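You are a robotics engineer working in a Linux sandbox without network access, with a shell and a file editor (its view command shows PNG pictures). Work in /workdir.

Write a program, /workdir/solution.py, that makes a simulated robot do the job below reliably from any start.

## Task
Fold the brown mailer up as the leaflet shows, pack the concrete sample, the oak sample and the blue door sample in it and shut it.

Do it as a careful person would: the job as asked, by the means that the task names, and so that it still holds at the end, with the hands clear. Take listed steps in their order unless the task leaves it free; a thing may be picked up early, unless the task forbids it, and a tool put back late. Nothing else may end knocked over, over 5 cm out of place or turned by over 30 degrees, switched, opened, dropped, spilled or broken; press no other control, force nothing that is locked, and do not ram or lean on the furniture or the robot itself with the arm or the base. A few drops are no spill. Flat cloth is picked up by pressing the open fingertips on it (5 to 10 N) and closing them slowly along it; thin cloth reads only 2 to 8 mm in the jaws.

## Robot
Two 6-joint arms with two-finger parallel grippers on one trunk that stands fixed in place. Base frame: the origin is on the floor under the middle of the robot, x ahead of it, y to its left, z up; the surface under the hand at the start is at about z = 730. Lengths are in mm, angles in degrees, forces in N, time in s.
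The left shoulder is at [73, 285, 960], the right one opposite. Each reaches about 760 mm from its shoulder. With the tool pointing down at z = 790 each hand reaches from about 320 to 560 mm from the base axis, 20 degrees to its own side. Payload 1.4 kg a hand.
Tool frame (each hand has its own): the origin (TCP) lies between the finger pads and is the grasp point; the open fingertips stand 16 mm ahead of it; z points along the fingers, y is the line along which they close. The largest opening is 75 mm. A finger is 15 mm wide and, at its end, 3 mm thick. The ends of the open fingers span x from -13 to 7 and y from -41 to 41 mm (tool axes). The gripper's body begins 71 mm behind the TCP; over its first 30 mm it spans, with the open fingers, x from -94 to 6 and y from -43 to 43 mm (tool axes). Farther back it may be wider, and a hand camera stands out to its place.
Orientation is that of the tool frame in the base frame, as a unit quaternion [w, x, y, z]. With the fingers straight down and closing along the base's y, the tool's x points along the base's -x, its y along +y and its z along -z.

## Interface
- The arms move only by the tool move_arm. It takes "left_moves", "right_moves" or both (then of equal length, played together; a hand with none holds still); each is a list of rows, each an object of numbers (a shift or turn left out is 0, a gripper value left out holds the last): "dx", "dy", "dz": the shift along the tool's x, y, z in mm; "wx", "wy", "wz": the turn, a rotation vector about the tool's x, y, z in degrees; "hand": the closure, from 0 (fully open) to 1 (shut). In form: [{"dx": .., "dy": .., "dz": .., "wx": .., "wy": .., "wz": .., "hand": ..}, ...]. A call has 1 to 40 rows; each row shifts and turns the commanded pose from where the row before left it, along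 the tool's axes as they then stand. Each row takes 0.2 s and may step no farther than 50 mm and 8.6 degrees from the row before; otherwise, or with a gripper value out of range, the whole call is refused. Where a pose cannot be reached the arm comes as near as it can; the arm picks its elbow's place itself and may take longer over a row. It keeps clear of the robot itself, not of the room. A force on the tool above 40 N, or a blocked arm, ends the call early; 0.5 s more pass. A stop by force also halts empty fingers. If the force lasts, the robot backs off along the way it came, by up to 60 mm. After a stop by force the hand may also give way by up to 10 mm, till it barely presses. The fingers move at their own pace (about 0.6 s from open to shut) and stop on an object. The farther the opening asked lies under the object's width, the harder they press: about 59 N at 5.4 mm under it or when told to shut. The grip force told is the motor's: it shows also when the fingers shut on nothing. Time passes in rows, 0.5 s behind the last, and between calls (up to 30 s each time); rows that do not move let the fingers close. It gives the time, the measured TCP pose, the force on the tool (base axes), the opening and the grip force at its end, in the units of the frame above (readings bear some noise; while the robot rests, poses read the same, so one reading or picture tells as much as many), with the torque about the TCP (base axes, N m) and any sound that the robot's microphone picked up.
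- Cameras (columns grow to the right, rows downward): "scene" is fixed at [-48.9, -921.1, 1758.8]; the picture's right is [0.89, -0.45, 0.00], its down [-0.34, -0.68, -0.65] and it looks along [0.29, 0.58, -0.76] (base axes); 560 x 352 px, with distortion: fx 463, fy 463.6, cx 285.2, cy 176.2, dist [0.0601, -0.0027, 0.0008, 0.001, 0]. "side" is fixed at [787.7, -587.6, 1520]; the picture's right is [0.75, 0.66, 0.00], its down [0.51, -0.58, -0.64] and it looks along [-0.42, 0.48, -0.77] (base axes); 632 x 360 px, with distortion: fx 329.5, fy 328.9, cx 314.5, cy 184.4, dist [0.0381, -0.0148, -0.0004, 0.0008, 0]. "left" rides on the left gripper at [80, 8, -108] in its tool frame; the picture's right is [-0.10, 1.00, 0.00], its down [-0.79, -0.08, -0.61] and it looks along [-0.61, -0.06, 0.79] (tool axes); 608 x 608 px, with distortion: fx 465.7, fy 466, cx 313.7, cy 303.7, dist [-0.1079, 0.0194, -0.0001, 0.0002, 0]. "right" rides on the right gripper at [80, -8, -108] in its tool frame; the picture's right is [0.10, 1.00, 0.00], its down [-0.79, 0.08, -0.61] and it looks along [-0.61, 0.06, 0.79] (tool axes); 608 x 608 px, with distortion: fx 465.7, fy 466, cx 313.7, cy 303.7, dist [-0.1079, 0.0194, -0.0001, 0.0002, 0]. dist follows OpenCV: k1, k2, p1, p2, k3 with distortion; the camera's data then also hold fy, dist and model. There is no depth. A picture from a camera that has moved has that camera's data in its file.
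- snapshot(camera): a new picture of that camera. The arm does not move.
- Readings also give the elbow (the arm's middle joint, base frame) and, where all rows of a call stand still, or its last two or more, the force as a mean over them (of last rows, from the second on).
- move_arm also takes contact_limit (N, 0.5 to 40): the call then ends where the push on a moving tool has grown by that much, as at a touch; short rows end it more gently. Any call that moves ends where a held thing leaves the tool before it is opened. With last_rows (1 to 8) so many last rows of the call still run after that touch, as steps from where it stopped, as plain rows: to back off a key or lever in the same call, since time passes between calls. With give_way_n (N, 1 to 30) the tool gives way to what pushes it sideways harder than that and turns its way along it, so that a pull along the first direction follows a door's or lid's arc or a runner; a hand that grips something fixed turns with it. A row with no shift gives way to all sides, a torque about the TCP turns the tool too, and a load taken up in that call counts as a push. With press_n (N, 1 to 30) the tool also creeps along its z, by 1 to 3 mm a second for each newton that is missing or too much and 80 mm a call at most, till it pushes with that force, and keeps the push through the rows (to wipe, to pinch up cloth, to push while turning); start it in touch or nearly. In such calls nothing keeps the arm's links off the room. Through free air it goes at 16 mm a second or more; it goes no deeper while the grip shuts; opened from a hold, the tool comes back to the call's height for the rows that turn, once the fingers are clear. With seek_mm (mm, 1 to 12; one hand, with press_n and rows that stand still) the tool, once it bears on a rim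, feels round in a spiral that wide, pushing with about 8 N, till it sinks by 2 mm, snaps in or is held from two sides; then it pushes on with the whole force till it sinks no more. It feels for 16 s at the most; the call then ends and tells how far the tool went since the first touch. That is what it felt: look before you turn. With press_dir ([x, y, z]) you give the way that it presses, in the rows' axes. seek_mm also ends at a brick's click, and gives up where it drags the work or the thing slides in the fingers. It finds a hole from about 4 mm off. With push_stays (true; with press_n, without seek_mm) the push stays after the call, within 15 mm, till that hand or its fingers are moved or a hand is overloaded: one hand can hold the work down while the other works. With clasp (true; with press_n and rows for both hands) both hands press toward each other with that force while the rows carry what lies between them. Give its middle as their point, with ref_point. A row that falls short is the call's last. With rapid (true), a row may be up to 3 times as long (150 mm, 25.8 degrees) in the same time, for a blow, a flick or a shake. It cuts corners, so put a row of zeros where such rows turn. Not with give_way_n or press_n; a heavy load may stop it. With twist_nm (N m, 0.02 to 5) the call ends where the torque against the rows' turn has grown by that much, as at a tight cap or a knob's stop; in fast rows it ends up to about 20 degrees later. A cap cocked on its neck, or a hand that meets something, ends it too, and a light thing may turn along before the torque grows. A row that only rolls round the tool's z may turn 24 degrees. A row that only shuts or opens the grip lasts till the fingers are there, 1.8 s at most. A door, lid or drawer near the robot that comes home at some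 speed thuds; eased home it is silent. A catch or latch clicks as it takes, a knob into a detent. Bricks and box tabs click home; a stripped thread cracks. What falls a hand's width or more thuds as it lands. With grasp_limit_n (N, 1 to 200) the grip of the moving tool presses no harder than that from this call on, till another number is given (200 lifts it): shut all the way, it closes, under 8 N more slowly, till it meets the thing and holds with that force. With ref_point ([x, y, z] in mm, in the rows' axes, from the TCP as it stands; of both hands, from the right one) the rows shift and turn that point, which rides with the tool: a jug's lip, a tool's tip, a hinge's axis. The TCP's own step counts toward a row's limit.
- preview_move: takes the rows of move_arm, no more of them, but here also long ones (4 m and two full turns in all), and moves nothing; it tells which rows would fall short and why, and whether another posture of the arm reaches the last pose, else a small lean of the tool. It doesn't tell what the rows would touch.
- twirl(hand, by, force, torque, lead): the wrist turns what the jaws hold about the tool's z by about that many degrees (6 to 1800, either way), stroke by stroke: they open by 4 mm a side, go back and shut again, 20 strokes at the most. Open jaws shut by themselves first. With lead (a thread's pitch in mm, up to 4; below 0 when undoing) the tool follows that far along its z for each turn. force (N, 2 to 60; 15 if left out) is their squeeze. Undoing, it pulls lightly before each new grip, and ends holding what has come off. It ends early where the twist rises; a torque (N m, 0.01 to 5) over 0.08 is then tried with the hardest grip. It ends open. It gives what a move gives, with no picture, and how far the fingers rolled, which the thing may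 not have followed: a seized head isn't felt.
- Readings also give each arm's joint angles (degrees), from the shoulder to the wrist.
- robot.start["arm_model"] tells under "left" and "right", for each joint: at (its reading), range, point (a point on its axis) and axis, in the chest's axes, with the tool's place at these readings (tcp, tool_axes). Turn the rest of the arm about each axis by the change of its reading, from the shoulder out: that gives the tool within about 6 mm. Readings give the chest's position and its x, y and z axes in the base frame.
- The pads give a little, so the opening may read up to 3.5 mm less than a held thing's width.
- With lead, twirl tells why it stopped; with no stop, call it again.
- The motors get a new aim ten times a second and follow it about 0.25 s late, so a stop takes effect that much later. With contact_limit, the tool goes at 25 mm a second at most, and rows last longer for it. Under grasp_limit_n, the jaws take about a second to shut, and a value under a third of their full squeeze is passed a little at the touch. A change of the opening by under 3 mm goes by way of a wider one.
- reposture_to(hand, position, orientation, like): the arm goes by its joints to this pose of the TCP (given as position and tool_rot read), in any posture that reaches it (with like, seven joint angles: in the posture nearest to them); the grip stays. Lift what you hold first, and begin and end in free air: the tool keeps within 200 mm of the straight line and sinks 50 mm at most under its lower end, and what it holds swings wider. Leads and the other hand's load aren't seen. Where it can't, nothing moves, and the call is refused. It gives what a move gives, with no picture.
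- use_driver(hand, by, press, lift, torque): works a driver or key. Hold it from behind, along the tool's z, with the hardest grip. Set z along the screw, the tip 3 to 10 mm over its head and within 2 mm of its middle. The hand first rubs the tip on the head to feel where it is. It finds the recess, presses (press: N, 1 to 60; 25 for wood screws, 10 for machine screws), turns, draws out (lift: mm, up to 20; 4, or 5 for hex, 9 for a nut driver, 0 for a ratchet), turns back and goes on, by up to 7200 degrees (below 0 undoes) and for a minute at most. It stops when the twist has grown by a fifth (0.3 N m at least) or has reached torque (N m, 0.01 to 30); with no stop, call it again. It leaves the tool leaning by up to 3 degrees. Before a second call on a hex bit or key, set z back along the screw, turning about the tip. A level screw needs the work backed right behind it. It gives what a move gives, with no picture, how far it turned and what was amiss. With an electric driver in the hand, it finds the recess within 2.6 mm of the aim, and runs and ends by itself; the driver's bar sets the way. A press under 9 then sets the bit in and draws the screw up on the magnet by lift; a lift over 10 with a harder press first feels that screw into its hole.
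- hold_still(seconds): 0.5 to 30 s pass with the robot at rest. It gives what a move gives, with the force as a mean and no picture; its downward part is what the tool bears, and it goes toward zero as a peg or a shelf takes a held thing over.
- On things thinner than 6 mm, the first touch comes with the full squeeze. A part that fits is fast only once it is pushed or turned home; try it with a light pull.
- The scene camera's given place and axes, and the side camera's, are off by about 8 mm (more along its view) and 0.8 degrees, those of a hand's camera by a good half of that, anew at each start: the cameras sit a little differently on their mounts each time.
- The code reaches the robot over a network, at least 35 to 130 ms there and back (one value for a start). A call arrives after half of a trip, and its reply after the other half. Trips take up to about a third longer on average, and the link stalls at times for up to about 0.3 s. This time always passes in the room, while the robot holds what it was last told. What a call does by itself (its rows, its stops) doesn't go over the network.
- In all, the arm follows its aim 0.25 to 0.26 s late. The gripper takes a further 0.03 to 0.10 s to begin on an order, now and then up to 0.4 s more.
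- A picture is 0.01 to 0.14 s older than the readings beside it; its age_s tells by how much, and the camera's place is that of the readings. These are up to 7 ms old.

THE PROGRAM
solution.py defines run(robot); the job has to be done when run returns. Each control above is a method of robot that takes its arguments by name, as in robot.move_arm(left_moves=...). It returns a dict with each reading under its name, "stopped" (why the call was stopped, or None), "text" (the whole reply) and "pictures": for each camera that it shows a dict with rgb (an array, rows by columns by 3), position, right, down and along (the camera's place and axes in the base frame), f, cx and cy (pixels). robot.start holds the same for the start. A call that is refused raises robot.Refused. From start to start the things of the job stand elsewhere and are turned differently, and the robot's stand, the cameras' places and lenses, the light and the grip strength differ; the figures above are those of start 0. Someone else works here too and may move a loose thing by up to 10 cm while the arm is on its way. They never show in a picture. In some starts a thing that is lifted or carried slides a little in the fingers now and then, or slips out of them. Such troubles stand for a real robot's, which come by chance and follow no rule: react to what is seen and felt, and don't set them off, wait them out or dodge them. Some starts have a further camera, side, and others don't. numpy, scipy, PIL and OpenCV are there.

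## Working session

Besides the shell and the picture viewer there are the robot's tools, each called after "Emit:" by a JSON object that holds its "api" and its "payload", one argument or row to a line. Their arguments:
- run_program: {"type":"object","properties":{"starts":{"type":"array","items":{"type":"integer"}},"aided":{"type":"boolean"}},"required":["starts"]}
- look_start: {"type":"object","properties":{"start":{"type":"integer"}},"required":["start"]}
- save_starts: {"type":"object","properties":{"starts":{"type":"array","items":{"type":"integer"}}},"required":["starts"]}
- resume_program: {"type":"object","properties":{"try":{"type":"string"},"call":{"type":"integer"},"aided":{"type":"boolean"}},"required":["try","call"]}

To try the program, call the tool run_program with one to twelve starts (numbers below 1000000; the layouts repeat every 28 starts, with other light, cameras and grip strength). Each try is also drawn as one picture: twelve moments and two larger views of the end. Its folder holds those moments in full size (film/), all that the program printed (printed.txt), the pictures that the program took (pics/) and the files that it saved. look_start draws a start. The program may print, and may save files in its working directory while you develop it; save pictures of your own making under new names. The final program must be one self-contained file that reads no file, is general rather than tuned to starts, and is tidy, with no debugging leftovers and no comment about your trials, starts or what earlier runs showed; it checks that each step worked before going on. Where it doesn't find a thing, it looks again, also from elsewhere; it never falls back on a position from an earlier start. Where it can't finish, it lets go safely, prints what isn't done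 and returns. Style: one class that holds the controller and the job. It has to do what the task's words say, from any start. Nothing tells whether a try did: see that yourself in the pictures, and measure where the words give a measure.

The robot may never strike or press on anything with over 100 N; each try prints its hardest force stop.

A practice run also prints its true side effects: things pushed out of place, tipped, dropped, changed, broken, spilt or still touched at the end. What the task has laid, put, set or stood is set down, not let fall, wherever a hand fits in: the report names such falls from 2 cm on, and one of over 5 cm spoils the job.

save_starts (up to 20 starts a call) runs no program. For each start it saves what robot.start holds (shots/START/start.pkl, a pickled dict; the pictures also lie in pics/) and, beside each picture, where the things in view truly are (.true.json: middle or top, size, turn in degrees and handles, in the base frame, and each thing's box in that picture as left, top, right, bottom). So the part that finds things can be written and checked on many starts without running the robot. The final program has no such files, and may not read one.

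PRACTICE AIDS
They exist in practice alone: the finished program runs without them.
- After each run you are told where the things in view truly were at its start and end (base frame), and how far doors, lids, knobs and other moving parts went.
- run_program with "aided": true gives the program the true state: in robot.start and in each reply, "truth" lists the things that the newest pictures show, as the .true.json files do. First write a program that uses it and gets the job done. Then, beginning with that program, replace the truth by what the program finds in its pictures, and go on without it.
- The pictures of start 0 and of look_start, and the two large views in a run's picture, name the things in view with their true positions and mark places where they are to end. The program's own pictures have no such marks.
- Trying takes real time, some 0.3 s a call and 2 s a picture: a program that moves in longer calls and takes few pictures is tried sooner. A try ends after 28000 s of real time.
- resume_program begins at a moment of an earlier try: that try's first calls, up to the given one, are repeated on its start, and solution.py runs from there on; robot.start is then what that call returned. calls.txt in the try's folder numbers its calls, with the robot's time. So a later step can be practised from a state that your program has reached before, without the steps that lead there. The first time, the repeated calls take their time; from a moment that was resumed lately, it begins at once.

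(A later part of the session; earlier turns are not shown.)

```bash
cd /workdir/dev && sed -n 445,540p job.py; cat plan.py
```

```text
    def packing_style(self, place):
        styles = (0, PACKING_LEAN, 0), (180, PACKING_LEAN, 0)
        return max((self.grasp_ease(grasp_pose(place, style), packing=True), style) for style in styles)

    def free_spot(self, name, style):
        """A free place beside the work from which a sample can go into the box.

        For one that lies in the blank's way, a place to grasp it anew at will do, or any place beside the work."""
        def first_fit(spots, margins, style, packable=True):
            return next((spot for spot in spots if self.clutter(name, spot, margins) < 3
                         and self.grasp_ease(grasp_pose(spot, style)) > 3
                         and (not packable or self.packing_style(spot)[0] > 6)), None)

        base, urgent = self.arms["left"]["point"][0], room_to_work(self.samples[name]) < -6 and not self.locked
        spots = [np.array([x, y, np.degrees(np.arctan2(y - base[1], x - base[0])) - style[0]])
                 for x in range(264, 660, 12) for y in range(-100, 240, 10)]
        beside = [spot for spot in spots if room_to_work(spot) > 4]
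        beside.sort(key=lambda spot: room_to_work(spot) + 0.2 * spot[0] + 60 * (spot[0] not in PARKING_X))
        spot = first_fit(beside, (12, 26), style)
        if spot is None and (urgent or self.locked):
            spot = first_fit(beside, (4, 18), style)
        if spot is None and urgent and first_fit(beside, (6, 20), (style[0], PACKING_LEAN, 0)) is not None:
            spot = first_fit(sorted(spots, key=lambda spot: np.linalg.norm(spot[:2] - HANDY)), (12, 26), style)
        return first_fit(beside, (4, 18), style, False) if spot is None and urgent else spot

    def close_look(self, name, pose):
        """Measure a sample from just behind the pose that grasps it."""
        self.fly("left", backed(pose, 90), 69.0)
        cam, before = self.view("left"), self.samples[name]
        self.samples[name], shows = fit_sample([cam], SAMPLE_COLOURS[name], (self.box, self.folds), before)
        self.log_sample(name, shows, cam)  # dev
        if shows < 0.45 or np.linalg.norm((self.samples[name] - before)[:2]) > 25:
            raise Setback(f"the {name} sample is not where it was")

    def holds_sample(self):
        return self.opening["left"] == SHUT and 40 < self.now["left_grip_width"] < 54

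    def set_sample_down(self, pose):
        self.stroke("left", [raised(pose, 12)], step=20, carrying=True)
        self.stroke("left", [pose, (*pose[:2], -2 * EZ)], step=5, carrying=True)
        if not self.holds_sample():
            raise Setback("the sample slipped out")
        if self.height_over("left", pose) > (25 if self.lost_over_box else 9):
            raise Setback("the sample rests on something")
        self.stroke("left", [pose] * 2, 52.0)

    def empty_hand(self):
        """Lower a sample that is still held till it rests on something, and open the fingers round it."""
        if self.holds_sample():
            here = self.tip_pose("left")
            with suppress(Setback):
                self.stroke("left", [raised(here, TABLE + 5 - here[0][2])], step=6, carrying=True, contact_limit=20)
            with suppress(Setback):
                self.stroke("left", [self.tip_pose("left")] * 2, 54.0)

    def grasp(self, name, style):
        self.failed_grasps[name] += 1
        self.close_look(name, grasp_pose(self.samples[name], style))
        pose = grasp_pose(self.samples[name], style)
        self.stroke("left", [raised(pose, 24)], step=25)
        self.stroke("left", [pose], step=8, grasp_limit_n=200)
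        self.stroke("left", [pose], SHUT)
        if not self.holds_sample():
            raise Setback(f"the fingers missed the {name} sample")
        self.failed_grasps[name] = 0
        return pose

    def transfer(self, name, style, goal, above):
        """Pick a sample up and set it down at a pose, by way of poses above. If that fails, put it back."""
        pose = self.grasp(name, style)
        way = [raised(pose, 40), *above]
        try:
            self.stroke("left", way, step=25, carrying=True)
            self.set_sample_down(goal)
        except Setback:
            here = self.tip_pose("left")
            if self.holds_sample():
                nearest = np.argmin([np.linalg.norm((knot[0] - here[0])[:2]) for knot in way])
                self.stroke("left", [raised(here, max(way[nearest][0][2] - here[0][2], 0)), *way[nearest::-1]], step=25)
                self.set_sample_down(pose)
            elif self.locked and self.over_floor(here[0]):
                self.lost_over_box.add(name)
            raise

    def nudge(self, name):
        """Slide a sample with the fingertips to where the hand can grasp it."""
        place = self.samples[name]

        def promise(shift):
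            clutter = self.clutter(name, place + shift / 2, (2, 2)) + self.clutter(name, place + shift, (6, 20))
            away = np.linalg.norm((place + shift)[:2] - HANDY)
            return min(self.best_style(place + shift, tilts=(0,))[0], 8) - clutter / 2 - away / 15

        shifts = [rot(EZ, bearing) @ [length, 0, 0] for length in (55, 110) for bearing in range(0, 360, 30)]
        shift = max(shifts, key=promise)
# ---- the plan. A lean is the fingers' tilt toward the box's x and y, and the bearing of the camera's side.
NO_PUSH = np.zeros(3)
SHUT, OPEN = 0.0, 75.0
OTHER = {"left": "right", "right": "left"}
SIGN = {"left": 1, "right": -1}
# The joint postures from which the hands' cameras watch the box, and those from which the left one scans the bench.
LOOKOUTS = {"left": np.array([37.0, -8, 90, 77, 84, -16]), "right": np.array([-6.0, -17, 97, 84, 72, -57])}
BENCH_VIEWS = np.array([[40.0, -10, 110, 80, 90, 45], [20, -20, 115, 75, 110, 85], [5, -20, 80, 80, 65, 100],
                        [0, -20, 115, 75, 90, -100], [-15, -20, 90, 75, 85, -100], [30, 5, 75, 70, 85, 0]])
# Where the box stands for each part of the work, and the circles that it sweeps meanwhile.
STATIONS = {"flat": (392, -90, -97), "back": (410, -65, -70), "right back ear": (440, -100, -29),
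            "left back ear": (440, -100, 27), "sides": (430, -130, 0), "packing": (385, -40, 0)}
SWEPT = (((440, -100), 275), ((385, -145), 286))
WORKPLACE = (np.linalg.norm(MAP - SWEPT[0][0], axis=2) < SWEPT[0][1] - 25) & (MAP > (330, -150)).all(2)
BLANK_MIDDLE = np.array([55.0, 0.0, 0.0])
PRESS_SPOTS = np.array([[x, y, CARD + 2] for x in range(-120, 311, 20) for y in range(-240, 241, 20)
                        if all(on_blank((x + dx, y + dy), 3) for dx in (-12, 12) for dy in (-12, 12))], float)
TIP_CORNERS = np.array([[x, s * y, z] for x, y, z in ((6.5, 2.5, 0), (-3, 2.5, 0), (-12, 3.5, -5)) for s in (1, -1)])
# Card springs back, so each crease is bent far past square and held there for some seconds.
DWELL = 5.0
# The ears in turn: the station, the ear's side and wall, and the lean of the hand that holds the blank.
EARS = (("right back ear", "right", "back", (18, -15, 240)), ("right back ear", "left", "front", (5, 10, 120)),
        ("left back ear", "right", "front", (5, -10, 210)), ("left back ear", "left", "back", (5, 10, 120)))
# An ear's sweep: its angle, the angle that its wall gives way to, and the hand's lean for each ear.
EAR_SWEEP = ((0, 78), (25, 82), (55, 84), (75, 83), (95, 81), (125, 76), (143, 74), (156, 72.5))
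EAR_LEANS = {
    "right back ear": [(-24, 40, 165), (0, 42, 150), (16, 40, 135), (24, 34, 120), (32, 32, 120), (40, 32, 120),
                       (45, 30, 120), (47, 29, 120)],
    "left back ear": [(-24, -48, 165), (0, -50, 180), (24, -56, 180), (44, -55, 180), (48, -42, 165), (42, -34, 140),
                      (40, -36, 124), (37, -34, 115)],
    "right front ear": [(24, 24, 105), (20, 20, 105), (14, 16, 105), (10, 16, 105), (8, 16, 105), (4, 16, 105),
                        (2, 16, 105), (0, 16, 105)],
}
EAR_LEANS["left front ear"] = [(x, -y, 360 - camera) for x, y, camera in EAR_LEANS["right front ear"]]
# A side's roll: the angles of its outer wall, top and inner wall, how far up the inner wall the leading fingertip
# lies, its push and its x, the hand's lean along and across the box, and the y of the trailing fingertip.
ROLL_SWEEP = ((3, 8, 14, 56, 0, 0, 20, 48, 0), (25, 9, 18, 56, 0, 4, 30, 48, 0), (50, 9, 20, 48, 1, 8, 38, 48, 0),
              (72, 8, 18, 34, 2, 10, 42, 46, 0), (88, 8, 18, 26, 2, 12, 42, 44, 104),
              (90, 25, 22, 26, 4, 12, 42, 42, 110), (90, 52, 24, 30, 4, 12, 42, 38, 105),
              (90, 78, 26, 36, 4, 12, 40, 30, 101), (90, 88, 36, 42, 3, 12, 40, 20, 102),
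              (90, 90, 55, 48, 1, 12, 40, 8, 104), (90, 90, 70, 52, 0, 12, 40, 0, 108))
# The angles of the finished tray's creases, and where its card stands while it is packed.
TRAY = {"front": 86, "back": 87, "lid": -5}
SIDE_WALL = {side: {f"{side} {part}": angle for part, angle in (("outer", 90), ("top", 83), ("inner", 97),
                                                                ("front ear", 90), ("back ear", 90))} for side in HANDS}
OPEN_BOX = balls(placed(COVER, STATIONS["packing"], {**TRAY, **SIDE_WALL["left"], **SIDE_WALL["right"]}), 0)
# A wing's sweep: its angle, how far out the fingertips touch it, and the hand's lean along and across the box.
WING_SWEEP = ((0, 47, 6, -42), (25, 48, 6, -40), (50, 49, 6, -34), (75, 48, 10, -28), (100, 46, 16, -26),
              (125, 46, 26, -26), (150, 46, 40, -26), (174, 46, 48, -30))
# The lid's sweep: the angles of the lid and the tuck flap, how far down the flap the leading fingertip lies, the
# hand's lean, how far the trailing finger stays off the lid, and the push along the box and down.
LID_SWEEP = ((20, 68, 42, 24, 18, 1, 1), (33, 90, 40, 22, 12, 1.5, 2), (44, 109, 38, 22, 6, 2.5, 3),
             (53, 114, 36, 22, 1, 2, 3), (64, 113, 32, 16, -1, 0, 3.5), (73, 107, 25, 10, -2, -2, 4.5),
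             (79, 99, 18, 7, -2, -3.5, 5.5))
# The lean of the fingers along a sample as it goes into the box, and where across the box each in turn is set down.
PACKING_LEAN = 28
SLOTS = (-37, 35, -2.7)
# Samples that are set aside at these distances leave room for each other.
PARKING_X = (360, 456, 552)
# Here the left hand can grasp a sample however it is turned.
HANDY = (410, 140)


def raised(pose, by):
    return pose[0] + by * EZ, pose[1], NO_PUSH


def backed(pose, by):
    return pose[0] - by * pose[1][:, 2], pose[1], NO_PUSH


def panel_point(panel, point, folds):
    turn, shift = panel_frames(folds)[panel]
    return turn @ point + shift


def face_point(panel, xy, folds, lean, gap=0.0):
    """Where the shut fingertips stand when they touch a panel's outer face at a place."""
    turn, shift = panel_frames(folds)[panel]
    normal = turn[:, 2]
    return turn @ [*xy, 0] + shift - normal * ((TIP_CORNERS @ leaning(*lean).T @ normal).max() + gap)


def grasp_pose(place, style, z=TABLE):
    """The pose of the fingertips round a sample, for a style: the end they come from, their lean and their tilt."""
    end, lean, tilt = style
    turn = rot(EZ, place[2] + end)
    return np.array([*place[:2], z + 6]) + turn @ [3, 0, 0], turn @ rot(EX, tilt) @ leaning(lean, 0, 180), NO_PUSH


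def room_to_work(place):
    """How far a sample stays from where the blank will pass."""
    corners = sample_corners(place)[:4, :2]
    return min(np.linalg.norm(corners - centre, axis=1).min() - radius for centre, radius in SWEPT)


def footprint(place, grown):
    return paint(MAP.shape[:2], [cells(sample_corners(place, grown)[:4])]) > 0
```

```bash
cd /workdir/dev && cat ctl.py
```

```text
class Setback(Exception):
    """A move or a step did not go as planned."""


class MailerJob:
    """Poses are the fingertips' place and the tool's axes, with the force to push with. Boxes are x, y, heading."""

    def __init__(self, robot):
        self.robot = robot
        self.now = dict(robot.start)
        chest = np.array(robot.start["chest position"])
        self.arms = {h: make_arm(robot.start["arm_model"][h], chest) for h in HANDS}
        self.command = {h: self.read_pose(h) for h in HANDS}
        self.aim = {h: self.joints(h) for h in HANDS}
        self.strain = {h: np.zeros(6) for h in HANDS}
        self.push = {h: NO_PUSH for h in HANDS}
        self.opening = {h: OPEN for h in HANDS}
        self.clicks = 0
        self.sights, self.blank_poses = [], []
        self.box = np.zeros(3)
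        self.folds = self.former = {name: 0.0 for name in PANELS if name != "floor"}
        self.backdrop = {h: 0 for h in HANDS}
        self.samples, self.packed, self.lost_over_box = {}, [], set()
        self.failed_grasps = dict.fromkeys(SAMPLE_COLOURS, 0)
        self.locked, self.lid_gap = set(), np.inf
        self.free = np.zeros(MAP.shape[:2])

    # ---- readings
    def joints(self, hand):
        return np.array(self.now[hand + "_joint angles"])[JOINTS]

    def read_pose(self, hand):
        return np.array(self.now[hand + "_position"], float), from_quat(self.now[hand + "_tool_rot"])

    def tip_at(self, hand, q):
        tcp, tool = true_forward(self.arms[hand], q)[:2]
        return tcp + tool @ TIP, tool, NO_PUSH

    def tip_pose(self, hand):
        return self.tip_at(hand, self.aim[hand] - self.strain[hand])

    def height_over(self, hand, pose):
        return self.tip_at(hand, self.joints(hand))[0][2] - pose[0][2]

    def picture(self, camera):
        reply = self.robot.snapshot(camera=camera)
        self.now.update(reply)
        return read_colours(make_camera(reply["pictures"][camera]))

    def true_camera(self, hand, q, cam, error):
        read, read_axes = forward(self.arms[hand], q)[:2]
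        true, true_axes = true_forward(self.arms[hand], q, error)[:2]
        return dict(cam, at=true + true_axes @ (read_axes.T @ (cam["at"] - read) + error[9:12]),
                    axes=true_axes @ from_rotvec(error[6:9]) @ read_axes.T @ cam["axes"])

    def view(self, hand):
        cam = self.picture(hand)
        return self.true_camera(hand, self.joints(hand), cam, self.arms[hand]["error"])

    # ---- motion
    def play(self, paths, openings=None, carrying=False, **options):
        """Send one row for each joint posture in the paths, rounded as the robot rounds them."""
        count, first = max(len(path) for path in paths.values()), 0
        while first < count:
            rows = {hand: [] for hand in paths}
            for i in range(first, min(first + 40, count)):
                for hand, path in paths.items():
                    self.aim[hand] = path[min(i, len(path) - 1)]
                    tcp, tool = forward(self.arms[hand], self.aim[hand])[:2]
                    last, last_tool = self.command[hand]
                    shift, turn = np.round(last_tool.T @ (tcp - last), 1), np.round(to_rotvec(last_tool.T @ tool), 2)
                    rows[hand].append(dict(zip(("dx", "dy", "dz", "wx", "wy", "wz"), map(float, (*shift, *turn)))))
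                    self.command[hand] = last + last_tool @ shift, last_tool @ from_rotvec(turn)
                    if openings is not None:
                        self.opening[hand] = float(np.take(openings, i, mode="clip"))
                        rows[hand][-1]["hand"] = 1 - self.opening[hand] / OPEN
            try:
                self.now.update(self.robot.move_arm(**{h + "_moves": r for h, r in rows.items()}, **options))
                stop = self.now["stopped"] or "a pose was out of reach" * ("out of reach" in self.now["text"])
            except self.robot.Refused as refusal:
                stop = str(refusal)
            self.clicks += self.now["text"].count("click")
            row = re.search(r"row (\d+)", stop)
            if "left the tool" in stop and row and not carrying:
                first += max(int(row.group(1)), 1)
                for hand, path in paths.items():
                    self.synchronise(hand, path[min(first, len(path)) - 1])
            elif stop:
                self.log("STOP", stop, *re.findall(r".*out of reach.*", self.now["text"]))  # dev
                for hand in paths:
                    self.strain[hand], self.push[hand] = np.zeros(6), NO_PUSH
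                    self.synchronise(hand, self.joints(hand))
                raise Setback(stop)
            else:
                first += 40

    def synchronise(self, hand, q):
        """Make the commanded pose known exactly, by a move to a posture or to a pose a little higher."""
        arm = self.arms[hand]
        here, tool = forward(arm, q)[:2]
        self.aim[hand], self.command[hand] = q, (here, tool)
        turn = np.roll(Rotation.from_matrix(tool).as_quat(), 1).tolist()
        for tcp in (here, here + [0, 0, 8], here + [12, 0, 12], here - 25 * tool[:, 2]):
            like = inverse(arm, tcp, tool, q, forward)[0]
            try:
                self.now.update(self.robot.reposture_to(hand=hand, position=tcp.tolist(), orientation=turn,
                                                        like=np.insert(like, 2, 0).tolist()))
            except self.robot.Refused:
                continue
            self.aim[hand], self.command[hand] = like, (tcp, tool)
            return

    def wait(self, seconds):
        self.now.update(self.robot.hold_still(seconds=seconds))

    def solve(self, hand, pose, seed=None):
        arm = self.arms[hand]
        return inverse(arm, pose[0] - pose[1] @ TIP, pose[1], arm["at"] if seed is None else seed)

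    def ease(self, hand, pose):
        """How far a pose stays from the joints' limits and from the robot itself, in degrees or mm."""
        arm = self.arms[hand]
        q, miss = self.solve(hand, pose)
        return min(np.abs(arm["range"] - q[:, None]).min(), q[2] - 25, own_gaps(*arm_balls(arm, q)).min()) - miss

    def joint_path(self, hand, start, goal, step=40.0, turn=7.5):
        poses = [forward(self.arms[hand], q)[:2] for q in np.linspace(start, goal, 9)]
        need = max(max(np.linalg.norm(a[0] - b[0]) / step, np.linalg.norm(to_rotvec(a[1].T @ b[1])) / turn)
                   for a, b in zip(poses, poses[1:]))
        return list(np.linspace(start, goal, int(8 * need) + 2)[1:])

    def tip_path(self, hand, way, step=30.0):
        """Joint postures that carry the fingertips straight through poses. The soft joints are strained to push."""
        arm, q = self.arms[hand], self.aim[hand]
        rest, path = q - self.strain[hand], []
        here = *self.tip_pose(hand)[:2], self.push[hand]
        for (tip, tool, push), (next_tip, next_tool, next_push) in zip([here, *way], way):
            spin = to_rotvec(tool.T @ next_tool)
            count = int(max(np.linalg.norm(next_tip - tip) / step, np.linalg.norm(spin) / 7,
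                            np.linalg.norm(next_push - push) / 4) * 0.999) + 1
            for u in np.arange(1, count + 1) / count:
                place = tip + (next_tip - tip) * u
                rest, miss = self.solve(hand, (place, tool @ from_rotvec(spin * u)), rest)
                if miss > 3: self.log("MISS", hand, np.round(place), round(miss, 1), np.round(rest))  # dev
                points, axes = true_forward(arm, rest)[2:]
                torque = cross(axes, place - points) @ (push + (next_push - push) * u) / 1000
                self.strain[hand] = torque * (SOFTNESS + arm["error"][18:24])
                path += self.joint_path(hand, q, rest + self.strain[hand], 48.0, 8.3)
                q = path[-1]
        self.aim[hand], self.push[hand] = q, way[-1][2]
        return path

    def stroke(self, hand, way, opening=None, step=12.0, **options):
        self.play({hand: self.tip_path(hand, way, step)}, opening, **options)

    def glide(self, hand, knots, step=9.0):
        """Pass through poses while the jaws go to the openings given with them, by steps of more than 3 mm."""
        path, openings = [], [self.opening[hand]]
        for pose, opening in knots:
            part = self.tip_path(hand, [pose], step)
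            stages = np.clip(int(abs(opening - openings[-1]) / 3.3), 1, len(part))
            share = np.ceil(np.arange(1, len(part) + 1) * stages / len(part)) / stages
            openings += list(np.clip(openings[-1] + (opening - openings[-1]) * share, SHUT, OPEN))
            path += part
        self.play({hand: path}, openings[1:])

    def lacking(self, hand, axes=(1, 1, 1)):
        """The further push that would bring the fingertips to where they are meant to be, along these axes."""
        arm, q = self.arms[hand], self.joints(hand)
        give = arm["error"][18:24]
        tcp, tool, points, joint_axes = true_forward(arm, q - (self.aim[hand] - q) * give / SOFTNESS)
        tip = tcp + tool @ TIP
        levers = cross(joint_axes, tip - points)
        compliance = levers.T @ (levers * np.radians(SOFTNESS + give)[:, None]) / 1000
        return np.linalg.solve(compliance, (self.tip_pose(hand)[0] - tip) * axes)

    def steer(self, hand, knots, step=6.0, most=9.0):
        """Glide from pose to pose, and push harder or softer so that the fingertips keep to them."""
        extra = NO_PUSH
        for (tip, tool, push), opening in knots:
            self.glide(hand, [((tip, tool, push + extra), opening)], step)
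            extra = limited(extra + 0.8 * self.lacking(hand), most)

    def route(self, hand, goal):
        """Joint postures that lead to a posture, clear of the card, the robot and what stands round the work."""
        arm, start, other = self.arms[hand], self.aim[hand], OTHER[hand]
        card = np.vstack([placed(COVER, self.box, folds) for folds in (self.folds, self.former)])
        other_arm = np.vstack(arm_balls(self.arms[other], self.aim[other] - self.strain[other]))
        things = np.vstack([balls(card[card[:, 2] > TABLE + 6], 0), other_arm + [0, 0, 0, 45]])
        low = np.maximum(arm["range"][:, 0] + [5, 5, 18, 5, 10, 5], np.minimum(start, goal) - [20, 35, 35, 35, 35, 35])
        high = np.minimum(arm["range"][:, 1] - [5, 5, 10, 5, 10, 5], np.maximum(start, goal) + [20, 35, 35, 35, 35, 35])

        def room(q):
            fingers, fore, upper = arm_balls(arm, q)
            x, y, z, radius = np.vstack([fingers, fore]).T
            return np.r_[gaps(np.c_[x, y, z, radius], things), own_gaps(fingers, fore, upper), z - radius - TABLE - 18,
                         0.3 * (np.maximum(z - 960, np.minimum(250 - y, 640 - x)) - radius) + 14]

        def judge(vias):
            knots, crowding, length = [start, *vias, goal], 0.0, 0.0
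            for a, b in zip(knots, knots[1:]):
                span = np.abs((b - a) * [1.5, 1.5, 1.3, 1, 0.7, 0.4]).max()
                length += np.linalg.norm(b - a)
                for q in np.linspace(b, a, int(span / 5) + 1, endpoint=False):
                    crowding += np.maximum(wanted - room(q), 0).max() ** 2
            return crowding + 0.1 * length, crowding, vias

        def higher(q, by):
            tcp, tool = true_forward(arm, q)[:2]
            return np.clip(inverse(arm, tcp + by * EZ, tool, q, steps=8)[0], low, high)

        wanted = np.minimum(np.minimum(room(start), room(goal)) - 2, 20)
        cost, crowding, vias = judge([])
        if crowding > 15:
            cost, crowding, vias = min((judge([higher(start, a), higher(goal, b)])
                                        for a, b in ((60, 60), (160, 60), (60, 160), (200, 200))), key=lambda v: v[0])
        chance = np.random.default_rng(0)
        for _ in range(250):
            if crowding <= 15:
                break
            shake = chance.normal(0, chance.choice([3, 8, 20]), (2, 6)) * (chance.random((2, 1)) < 0.7)
            trial = judge(list(np.clip(vias + shake, low, high)))
            if trial[0] < cost:
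                cost, crowding, vias = trial
        if crowding > 15: self.log("CROWDED", hand, round(crowding))  # dev
        knots = [start, *vias, goal]
        return [q for a, b in zip(knots, knots[1:]) for q in self.joint_path(hand, a, b)]

    def fly(self, hand, pose, opening):
        goal, miss = self.solve(hand, pose)
        if miss > 3: self.log("MISS fly", hand, np.round(pose[0]), round(miss, 1), np.round(goal))  # dev
        if miss > 15:
            raise Setback("a place is out of reach")
        self.play({hand: self.route(hand, goal)}, opening)

    def watch_from(self, hand, q):
        """Go to a posture, and open the jaws at the end so that the camera sees between them."""
        if np.abs(self.aim[hand] - q).max() > 0.5:
            path = self.route(hand, q) + [q]
            self.play({hand: path}, [self.opening[hand]] * (len(path) - 4) + [OPEN])

    def park(self, hands=HANDS):
        for hand in sorted(hands, key=lambda hand: -self.tip_pose(hand)[0][2]):
            if np.abs(self.aim[hand] - LOOKOUTS[hand]).max() > 0.5:
                with suppress(Setback):
                    self.watch_from(hand, LOOKOUTS[hand])
                self.watch_from(hand, LOOKOUTS[hand])
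                self.synchronise(hand, LOOKOUTS[hand])

    def lift_off(self, hands, by=70.0):
        self.play({h: self.tip_path(h, [backed(self.tip_pose(h), back) for back in (0, 8, by)]) for h in hands})

    def let_go(self, hand, opening=30.0):
        self.stroke(hand, [self.tip_pose(hand)])
        self.stroke(hand, [self.tip_pose(hand)], opening, grasp_limit_n=200)
        self.lift_off([hand], 95)

    # ---- calibration
    def sight(self, hand):
        """Note where a hand's camera stands to the flat blank, and fit the arms' errors anew."""
        cam = self.picture(hand)
        q = self.joints(hand)
        seen, information, agree = place_camera(self.true_camera(hand, q, cam, self.arms[hand]["error"]),
                                                self.blank_poses[-1], (5.0, 40.0))
        self.log("sight", hand, agree)  # dev
        if agree < 60:
            return
        turn, shift = box_frame(self.blank_poses[-1])
        both = np.kron(np.eye(2), turn)
        points, axes = forward(self.arms[hand], q)[2:]
        jitter = 0.06 * np.vstack([axes.T, np.radians(cross(axes, cam["at"] - points)).T])
        noise = 0.8 * np.linalg.inv(information + 1e-4 * np.eye(6)) + jitter @ jitter.T
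        self.sights.append(dict(hand=hand, q=q, cam=dict(at=cam["at"], axes=cam["axes"]),
                                at=turn.T @ (seen["at"] - shift), axes=turn.T @ seen["axes"],
                                whiten=np.linalg.inv(np.linalg.cholesky(both.T @ noise @ both)),
                                pose=len(self.blank_poses) - 1))
        self.calibrate()

    def sight_miss(self, sight, x):
        cam = self.true_camera(sight["hand"], sight["q"], sight["cam"], x[:24])
        turn, shift = box_frame(x[24:])
        return sight["whiten"] @ np.r_[to_rotvec(turn.T @ cam["axes"] @ sight["axes"].T),
                                       turn.T @ (cam["at"] - shift) - sight["at"]]

    def calibrate(self):
        """Fit both arms' errors and the blank's poses to all sights so far."""
        x = np.r_[self.arms["left"]["error"], self.arms["right"]["error"], np.ravel(self.blank_poses)]
        mean = np.r_[ERROR_MEAN, ERROR_MEAN, np.ravel(self.blank_poses)]
        weight = 1 / np.r_[ERROR_SPREAD, ERROR_SPREAD, np.tile([50, 50, 20], len(self.blank_poses))] ** 2
        for trusted in (np.inf, 6.0, 6.0):
            terms = [(np.arange(24) + 24 * i,
                      lambda e, arm=self.arms[h]: (true_forward(arm, arm["at"], e)[0] - arm["tcp"]) / 4)
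                     for i, h in enumerate(HANDS)]
            terms += [(np.r_[np.arange(24) + 24 * HANDS.index(s["hand"]), 48 + 3 * s["pose"] + np.arange(3)],
                       lambda y, s=s: self.sight_miss(s, y)) for s in self.sights]
            normal, pull, misses = np.diag(weight), weight * (x - mean), []
            for used, miss in terms:
                error, jac = jacobian(miss, x[used])
                misses.append(np.linalg.norm(error) + 1e-9)
                trust = min(1.0, trusted / misses[-1]) ** 2
                normal[np.ix_(used, used)] += trust * jac.T @ jac
                pull[used] += trust * jac.T @ error
            x = x - np.linalg.solve(normal, pull)
        self.arms["left"]["error"], self.arms["right"]["error"] = x[:24], x[24:48]
        self.blank_poses = list(x[48:].reshape(-1, 3))
        self.box = self.blank_poses[-1]
        self.misses = misses  # dev

    def sight_posture(self, hand, roll, chance):
        """A posture like those of the work, from which the camera sees much of the blank's rim."""
        turn, shift = box_frame(self.box)
        for _ in range(400):
            tip = chance.uniform((280, -330, 785), (520, 60, 885))
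            out = tip - self.arms[hand]["point"][0]
            tool = (rot(EZ, np.degrees(np.arctan2(out[1], out[0]))) @ rot(EY, chance.uniform(-45, 10))
                    @ rot(EX, chance.uniform(-30, 30)) @ leaning(0, 0, 180 + roll))
            x, y, z = ((RIM @ turn.T + shift - tip) @ tool + TIP - CAMERA).T
            shown = (-x > 0.12 * z) & (-x < 1.2 * z) & (np.abs(y) < 0.5 * np.hypot(x, z))
            if shown.sum() > 130 and self.ease(hand, (tip, tool)) > 8:
                return self.solve(hand, (tip, tool))[0]
        return LOOKOUTS[hand]

    def take_sights(self, rolls):
        """Sight the blank from many postures. If it has moved meanwhile, do so again."""
        chance = np.random.default_rng(len(self.sights))
        for _ in range(3):
            kept = len(self.sights), len(self.blank_poses), [self.arms[h]["error"] for h in HANDS]
            self.blank_poses.append(self.box)
            for hand in HANDS:
                self.sight(hand)
            for hand in HANDS:
                for roll in rolls:
                    self.watch_from(hand, self.sight_posture(hand, roll, chance))
                    self.sight(hand)
                self.park([hand])
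            self.blank_poses.append(self.box)
            for hand in HANDS:
                self.sight(hand)
            counts = [sum(s["hand"] == h for s in self.sights[kept[0]:]) for h in HANDS]
            self.log("sights", counts, np.array(self.misses), *self.blank_poses)  # dev
            if np.linalg.norm(self.blank_poses[-1] - self.blank_poses[-2]) < 6 and min(counts) >= len(rolls):
                return
            del self.sights[kept[0]:], self.blank_poses[kept[1]:]
            self.arms["left"]["error"], self.arms["right"]["error"] = kept[2]
            self.find_blank()
        raise Setback("the hands' cameras could not be placed on the blank")

    # ---- looking
    def find_blank(self):
        bias = -9.0 * (np.linalg.norm(MAP - (400, -150), axis=2) > 400)
        for view in (LOOKOUTS["left"], *BENCH_VIEWS[::-1]):
            self.watch_from("left", view)
            cams = [self.view("left"), self.view("right"), self.picture("scene")]
            self.park()
            found = [search_blank([cam], np.arange(-180, 180, 5), bias) for cam in cams]
            self.box, shows = max(found, key=lambda place: place[1])
            self.log("blank", self.box, round(shows, 2))  # dev
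            if shows > 0.8:
                return
        raise Setback("the flat mailer is not in sight")

    def note_backdrop(self):
        """Note what else looks like card from the lookouts."""
        for hand in HANDS:
            cam = self.view(hand)
            beside = 1 - grow(box_mask(cam, placed(OUTLINES, self.box, self.folds)), 14)
            self.backdrop[hand] = grow((cam["card"] > 0.4) * beside, 5)

    def look(self, hoped=None, hands=HANDS):
        """Go to the lookouts and fit the box to the pictures. Creases that were just worked start from hoped angles.

        If it fits badly, take new pictures and let it stand elsewhere, then also let all its creases go."""
        hoped = {**{wall: self.folds[wall] for wall in ("front", "back") if self.folds[wall] > 50}, **(hoped or {})}
        self.former, self.folds = self.folds, {**self.folds, **hoped}
        self.park(hands)
        fits = []
        for loose, doubt in ((hoped, 1.0), (hoped, 1.3), (self.folds, 2.0)):
            cams = [self.view(hand) for hand in hands]
            cams = [dict(cam, card=cam["card"] * (1 - self.backdrop[hand])) for hand, cam in zip(hands, cams)]
            self.keep(cams, hoped, hands)  # dev
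            fit = rough_box(cams, self.box, self.folds, {name: self.former[name] for name in loose}, roam=bool(fits))
            fit = fine_box(cams, *fit, loose)
            fits.append((doubt * max(misfit(cam, *fit) for cam in cams), *fit))
            if fits[-1][0] < 0.045:
                break
        error, self.box, self.folds = min(fits, key=lambda fit: fit[0])
        self.former = self.folds
        self.compare(np.array([100 * fit[0] for fit in fits]), hoped)  # dev
        if error > 0.15:
            raise Setback("the mailer is not in sight, or not in the shape that it should have")
```

```bash
cd /workdir/dev && cat core.py model.py
```

```text
"""Fold the brown mailer, pack the three samples in it and shut it.

The hands' cameras first sight the flat blank to learn the arms' errors. After each step a model of the mailer's
panels is fitted to new pictures, and the step is repeated till it is seen, felt or heard to be done.
"""
import re
from contextlib import suppress
from itertools import product

import cv2
import numpy as np
from scipy.ndimage import map_coordinates
from scipy.spatial.distance import cdist
from scipy.spatial.transform import Rotation

HANDS = ("left", "right")
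JOINTS = [0, 1, 3, 4, 5, 6]
TABLE = 730.0
CARD = 3.0
TIP = np.array([0.0, 0.0, 16.0])
CAMERA = np.array([80.0, 0.0, -108.0])
EX, EY, EZ = np.eye(3)


def unit(v):
    v = np.asarray(v, float)
    return v / np.linalg.norm(v)


def limited(v, most):
    return v * min(1, most / (np.linalg.norm(v) + 1e-9))


def rot(axis, degrees):
    x, y, z = axis
    k = np.array([[0, -z, y], [z, 0, -x], [-y, x, 0]])
    a = np.radians(degrees)
    return np.eye(3) + np.sin(a) * k + (1 - np.cos(a)) * (k @ k)


def from_rotvec(v):
    angle = np.linalg.norm(v)
    return rot(np.asarray(v) / angle, angle) if angle > 1e-12 else np.eye(3)


def to_rotvec(m):
    v = np.array([m[2, 1] - m[1, 2], m[0, 2] - m[2, 0], m[1, 0] - m[0, 1]]) / 2
    s, c = np.linalg.norm(v), (np.trace(m) - 1) / 2
    if c < -0.9:
        return np.degrees(Rotation.from_matrix(m).as_rotvec())
    return np.degrees(v * (np.arctan2(s, c) / s if s > 1e-12 else 1.0))


def from_quat(q):
    return Rotation.from_quat([q[1], q[2], q[3], q[0]]).as_matrix()


def nearest_rotation(m):
    u, _, v = np.linalg.svd(m)
    return u @ v


def tool_axes(z, x):
    """The tool orientation whose fingers point along z, with the camera's side toward x."""
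    z = unit(z)
    x = unit(np.asarray(x, float) - z * np.dot(x, z))
    return np.column_stack([x, np.cross(z, x), z])


def leaning(toward_x, toward_y, camera):
    """Fingers down, their ends leaning by these angles, with the camera's side at this bearing."""
    z = unit([np.tan(np.radians(toward_x)), np.tan(np.radians(toward_y)), -1])
    side = rot(EZ, camera) @ EX
    return tool_axes(z, side - (z - EZ) * (z @ side) / (1 - z[2]))


def wrap(degrees):
    return (degrees + 180) % 360 - 180


def cross(a, b):
    return np.stack([a[..., 1] * b[..., 2] - a[..., 2] * b[..., 1],
                     a[..., 2] * b[..., 0] - a[..., 0] * b[..., 2],
                     a[..., 0] * b[..., 1] - a[..., 1] * b[..., 0]], -1)


# Errors of an arm: joint zeros (6), camera turn and shift (3, 3), base turn and shift (3, 3),
# joint give per N m of weight (6).
ERROR_MEAN = np.r_[np.zeros(18), 0, 0.035, 0.015, 0.3, 0.45, 0.1]
ERROR_SPREAD = np.r_[0.6, 0.8, 0.7, 2.0, 2.0, 3.0, [0.4] * 3, [3.5] * 3, 0.5, 1.0, 0.1, [15.0] * 3,
                     0.001, 0.015, 0.02, 0.15, 0.25, 0.1]
PLAY = np.array([0, 0, 0, 0.11, 0.1, 0.05])
SOFTNESS = 1 / np.array([5.0, 5.3, 6.0, 0.32, 0.23, 0.19])
LINK_KG = np.array([1.3, 0.9, 0.45, 0.4, 0.65])


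def make_arm(model, chest):
    """The arm's model. Its elbow is kept from stretching fully."""
    axes, ranges = np.array(model["axis"])[JOINTS], np.array(model["range"], float)[JOINTS]
    ranges[2, 0] += 14
    return dict(at=np.array(model["at"])[JOINTS], range=ranges,
                point=np.array(model["point"])[JOINTS] + chest,
                axis=axes / np.linalg.norm(axes, axis=1)[:, None],
                tcp=np.array(model["tcp"]) + chest,
                tool=nearest_rotation(np.array(model["tool_axes"]).T), error=ERROR_MEAN.copy())


def forward(arm, q):
    """TCP, tool axes, joint points and joint axes as the motors would read them."""
    turn, shift = np.eye(3), np.zeros(3)
    points, axes = np.empty((6, 3)), np.empty((6, 3))
    for k in range(6):
        points[k], axes[k] = turn @ arm["point"][k] + shift, turn @ arm["axis"][k]
        turn = turn @ rot(arm["axis"][k], q[k] - arm["at"][k])
        shift = points[k] - turn @ arm["point"][k]
    return turn @ arm["tcp"] + shift, turn @ arm["tool"], points, axes


def weight_torque(tcp, tool, points, axes):
    centres = np.vstack([(points[1:4] + points[2:5]) / 2, points[5], tcp + tool @ [-40, 0, -95]])
    torque = np.zeros(6)
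    for k, (kg, centre) in enumerate(zip(LINK_KG, centres)):
        arm, axis = centre - points[:k + 2], axes[:k + 2]
        torque[:k + 2] -= 9.81e-3 * kg * (axis[:, 0] * arm[:, 1] - axis[:, 1] * arm[:, 0])
    return torque


def true_forward(arm, q, error=None):
    """As forward, but where the arm really is."""
    e = arm["error"] if error is None else error
    torque = weight_torque(*forward(arm, q))
    tcp, tool, points, axes = forward(arm, q + e[:6] + e[18:24] * torque + PLAY * np.tanh(torque / 0.03))
    turn = from_rotvec(e[12:15])
    shift = arm["point"][0] + e[15:18] - turn @ arm["point"][0]
    return turn @ tcp + shift, turn @ tool, points @ turn.T + shift, axes @ turn.T


# Balls that cover a hand: their middles in the tool's axes, from the shut fingertips, and their radii.
HAND_BALLS = np.array([[1, 0, -6, 6], [-7, 0, -22, 14], [-17, 0, -45, 23], [-55, 0, -70, 25],
                       [-18, 22, -93, 28], [-18, -22, -93, 28], [-70, 22, -93, 28], [-70, -22, -93, 28],
                       [-44, 0, -135, 33], [-44, 0, -182, 38], [15, 0, -132, 14], [45, 0, -132, 14],
                       [86, 0, -131, 26], *([x, y, -90, 12] for x in (-86, -2) for y in (-42, 42))], float)


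def balls(points, radius):
    return np.c_[points, np.broadcast_to(radius, len(points))]


def hand_balls(tip, tool):
    return balls(HAND_BALLS[:, :3] @ tool.T + tip, HAND_BALLS[:, 3])


def arm_balls(arm, q):
    """Balls (x, y, z, radius) that cover the hand, the forearm and the upper arm."""
    tcp, tool, points, _ = true_forward(arm, q)
    steps = np.linspace(0, 1, 5)[:, None]
    fore = np.vstack([points[2] + (points[3] - points[2]) * steps, points[4]])
    upper = np.vstack([points[0], points[1] + (points[2] - points[1]) * steps[:4]])
    return hand_balls(tcp + tool @ TIP, tool), balls(fore, 42), balls(upper, 42)


def gaps(these, others):
    """How far each ball stays from the nearest of the others."""
    return (cdist(these[:, :3], others[:, :3]) - others[:, 3]).min(1) - these[:, 3]


def own_gaps(fingers, fore, upper):
    """How far a hand stays from its upper arm, and the hand and forearm from the plate that the arms stand on."""
    x, _, z, radius = np.vstack([fingers, fore]).T
    return np.r_[gaps(fingers, upper), np.hypot(np.maximum(x - 163, 0), np.maximum(np.abs(z - 835) - 32, 0)) - radius]


def inverse(arm, tcp, tool, seed, model=true_forward, steps=40):
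    """Joint readings that bring the tool to a pose, and what is left over in mm."""
    q = np.array(seed, float)
    low, high = arm["range"][:, 0] + 1.5, arm["range"][:, 1] - 1.5
    for _ in range(steps):
        at, axes_now, points, axes = model(arm, q)
        miss = np.r_[tcp - at, 120 * np.radians(to_rotvec(tool @ axes_now.T))]
        if np.linalg.norm(miss) < 0.05:
            break
        jac, free = np.vstack([cross(axes, at - points).T, 120 * axes.T]), np.ones(6, bool)
        while True:
            step = np.degrees(np.linalg.solve((jac * free).T @ (jac * free) + 30 * np.eye(6), (jac * free).T @ miss))
            stuck = free & (((q <= low) & (step < 0)) | ((q >= high) & (step > 0)))
            if not stuck.any():
                break
            free &= ~stuck
        if np.abs(step).max() < 0.002:
            break
        q = np.clip(q + step * min(1, 25 / np.abs(step).max()), low, high)
    return q, np.linalg.norm(miss)


def make_camera(picture):
    return dict(rgb=picture.get("rgb"), at=np.array(picture["position"], float),
                axes=nearest_rotation(np.column_stack([picture["right"], picture["down"], picture["along"]])),
                f=np.array([picture["f"], picture.get("fy", picture["f"])]),
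                c=np.array([picture["cx"], picture["cy"]]),
                dist=np.array(picture.get("dist", np.zeros(5)), float))


def project(cam, points):
    local = (np.asarray(points, float) - cam["at"]) @ cam["axes"]
    depth = np.maximum(local[..., 2], 0.25 * np.hypot(local[..., 0], local[..., 1]) + 1e-3)
    x, y = local[..., 0] / depth, local[..., 1] / depth
    k1, k2, p1, p2, k3 = cam["dist"]
    r2 = np.minimum(x * x + y * y, 1.8)
    gain = 1 + r2 * (k1 + r2 * (k2 + r2 * k3))
    return np.stack([x * gain + 2 * p1 * x * y + p2 * (r2 + 2 * x * x),
                     y * gain + p1 * (r2 + 2 * y * y) + 2 * p2 * x * y], -1) * cam["f"] + cam["c"]


def moved(cam, x, about=None):
    turn = from_rotvec(x[:3])
    about = cam["at"] if about is None else about
    return dict(cam, axes=turn @ cam["axes"], at=about + turn @ (cam["at"] - about) + x[3:6])


# The blank, in its own frame: x from the floor's middle toward the lid, y to the left, z up from the table.
# Each panel: parent, a point on its crease, the crease's axis, and its outline while flat.
HINGE_Z = CARD / 2


def blank_panels():
    def both(half):
        return half + [(x, -y) for x, y in reversed(half)]

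    panels = {
        "floor": (None, (0, 0), None, both([(-61.5, 103.4), (61.5, 103.4)])),
        "front": ("floor", (-61.5, 0), EY, both([(-123.3, 1), (-126.5, 7.8), (-134.2, 11), (-134.2, 100),
                                                 (-61.5, 100)])),
        "back": ("floor", (61.5, 0), -EY, both([(61.5, 100), (134.3, 100)])),
        "lid": ("back", (134.3, 0), -EY, both([(134.3, 92.5), (254, 92.5)])),
        "tuck": ("lid", (254, 0), -EY, both([(254, 87.2), (296, 87.2), (308, 84), (316.5, 75.5), (319.7, 64)])),
    }
    ear = [(64.5, 100), (64.5, 152.4), (68.2, 156.4), (116.8, 156.4), (129.8, 131.9), (131.8, 100)]
    for side, s in (("left", 1), ("right", -1)):
        for name, parent, y, outline in (
                ("front ear", "front", 100, [(-x, y) for x, y in reversed(ear)]),
                ("back ear", "back", 100, ear),
                ("outer", "floor", 103.4, [(-62.6, 103.4), (-62.6, 176.2), (62.6, 176.2), (62.6, 103.4)]),
                ("top", side + " outer", 176.3, [(-58.6, 176.3), (-58.4, 183.3), (58.4, 183.3), (58.6, 176.3)]),
                ("inner", side + " top", 183.3, [(-58.4, 183.3), (-55.7, 252.9), (55.7, 252.9), (58.4, 183.3)]),
                ("wing", "lid", 92.5, [(136.5, 92.5), (137, 100.4), (148.8, 122.9), (165, 139.9), (186.5, 155.4),
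                                       (224.3, 155.4), (246, 92.5)])):
            panels[side + " " + name] = (parent, (0, s * y), s * EX, [(x, s * y) for x, y in outline][::s])
    return {name: dict(parent=parent, point=np.array([*point, HINGE_Z]), axis=axis, outline=np.array(outline, float))
            for name, (parent, point, axis, outline) in panels.items()}


PANELS = blank_panels()


def panel_frames(angles):
    """Turn and shift of each panel, in the blank's frame, for these crease angles."""
    frames = {}
    for name, panel in PANELS.items():
        if panel["parent"] is None:
            frames[name] = np.eye(3), np.zeros(3)
        else:
            turn, shift = frames[panel["parent"]]
            fold = turn @ rot(panel["axis"], angles.get(name, 0.0))
            frames[name] = fold, turn @ panel["point"] + shift - fold @ panel["point"]
    return frames


def box_frame(pose):
    return rot(EZ, pose[2]), np.array([pose[0], pose[1], TABLE])


def placed(points, pose, folds):
    """Points given for each panel of the flat blank, in the base frame."""
    turn, shift = box_frame(pose)
    return np.concatenate([points[name] @ r.T + t for name, (r, t) in panel_frames(folds).items()]) @ turn.T + shift


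def depth_in(outline, point):
    return cv2.pointPolygonTest(outline.astype(np.float32), (float(point[0]), float(point[1])), True)


def on_blank(point, margin=0.0):
    return any(depth_in(panel["outline"], point) > -margin for panel in PANELS.values())


def sides(outline):
    return zip(outline, np.roll(outline, -1, 0))


def rim_points(outline, step):
    return np.array([[*(a + (b - a) * u), HINGE_Z] for a, b in sides(outline)
                     for u in np.linspace(0, 1, int(np.linalg.norm(b - a) / step) + 1, endpoint=False)])


def cover_points(outline, step=11.0):
    low, high = outline.min(0) + step, outline.max(0)
    within = [(x, y, HINGE_Z) for x in np.arange(low[0], high[0], step) for y in np.arange(low[1], high[1], step)
              if depth_in(outline, (x, y)) > step / 2]
    return np.array([*rim_points(outline, step), *within])


def edge_points(outline, step=4.0):
    """Points along a panel's edges, each with one a little farther on and one on the panel's inner face."""
    points = []
    for a, b in sides(outline):
        length = np.linalg.norm(b - a)
        along = np.array([*(b - a) / length, 0])
        for u in np.linspace(2.5, length - 2.5, int(length / step) if length >= 9 else 0):
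            point = np.array([*a, HINGE_Z]) + u * along
            on_tab = abs(point[1]) > 250 and 18 < abs(point[0]) < 47
            if not on_tab:
                points.append([point, point + along, point + HINGE_Z * EZ])
    return np.array(points)


def flat_rim():
    """Points on the flat blank's outline, with their outward normals."""
    edges = np.concatenate(list(EDGES.values()))
    normals = cross(EZ, edges[:, 1] - edges[:, 0])
    free = [not on_blank(point, 1.5) for point in edges[:, 0] + 5 * normals]
    return edges[free, 2], normals[free]


COVER = {name: cover_points(panel["outline"]) for name, panel in PANELS.items()}
OUTLINES = {name: rim_points(panel["outline"], 40) for name, panel in PANELS.items()}
OUTLINE_ENDS = np.cumsum([len(points) for points in OUTLINES.values()])[:-1]
EDGES = {name: edge_points(panel["outline"]) for name, panel in PANELS.items()}
RIM, RIM_NORMALS = flat_rim()
SAMPLE = np.array([[x, y, z] for z in (16, 0) for x, y in ((37.5, 24), (-37.5, 24), (-37.5, -24), (37.5, -24))])
SAMPLE_COLOURS = {"concrete": "grey", "oak": "card", "blue": "blue"}


def sample_corners(pose, grown=(0, 0)):
    turn, shift = box_frame(pose)
    return (SAMPLE + np.sign(SAMPLE) * [*grown, 0]) @ turn.T + shift
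```

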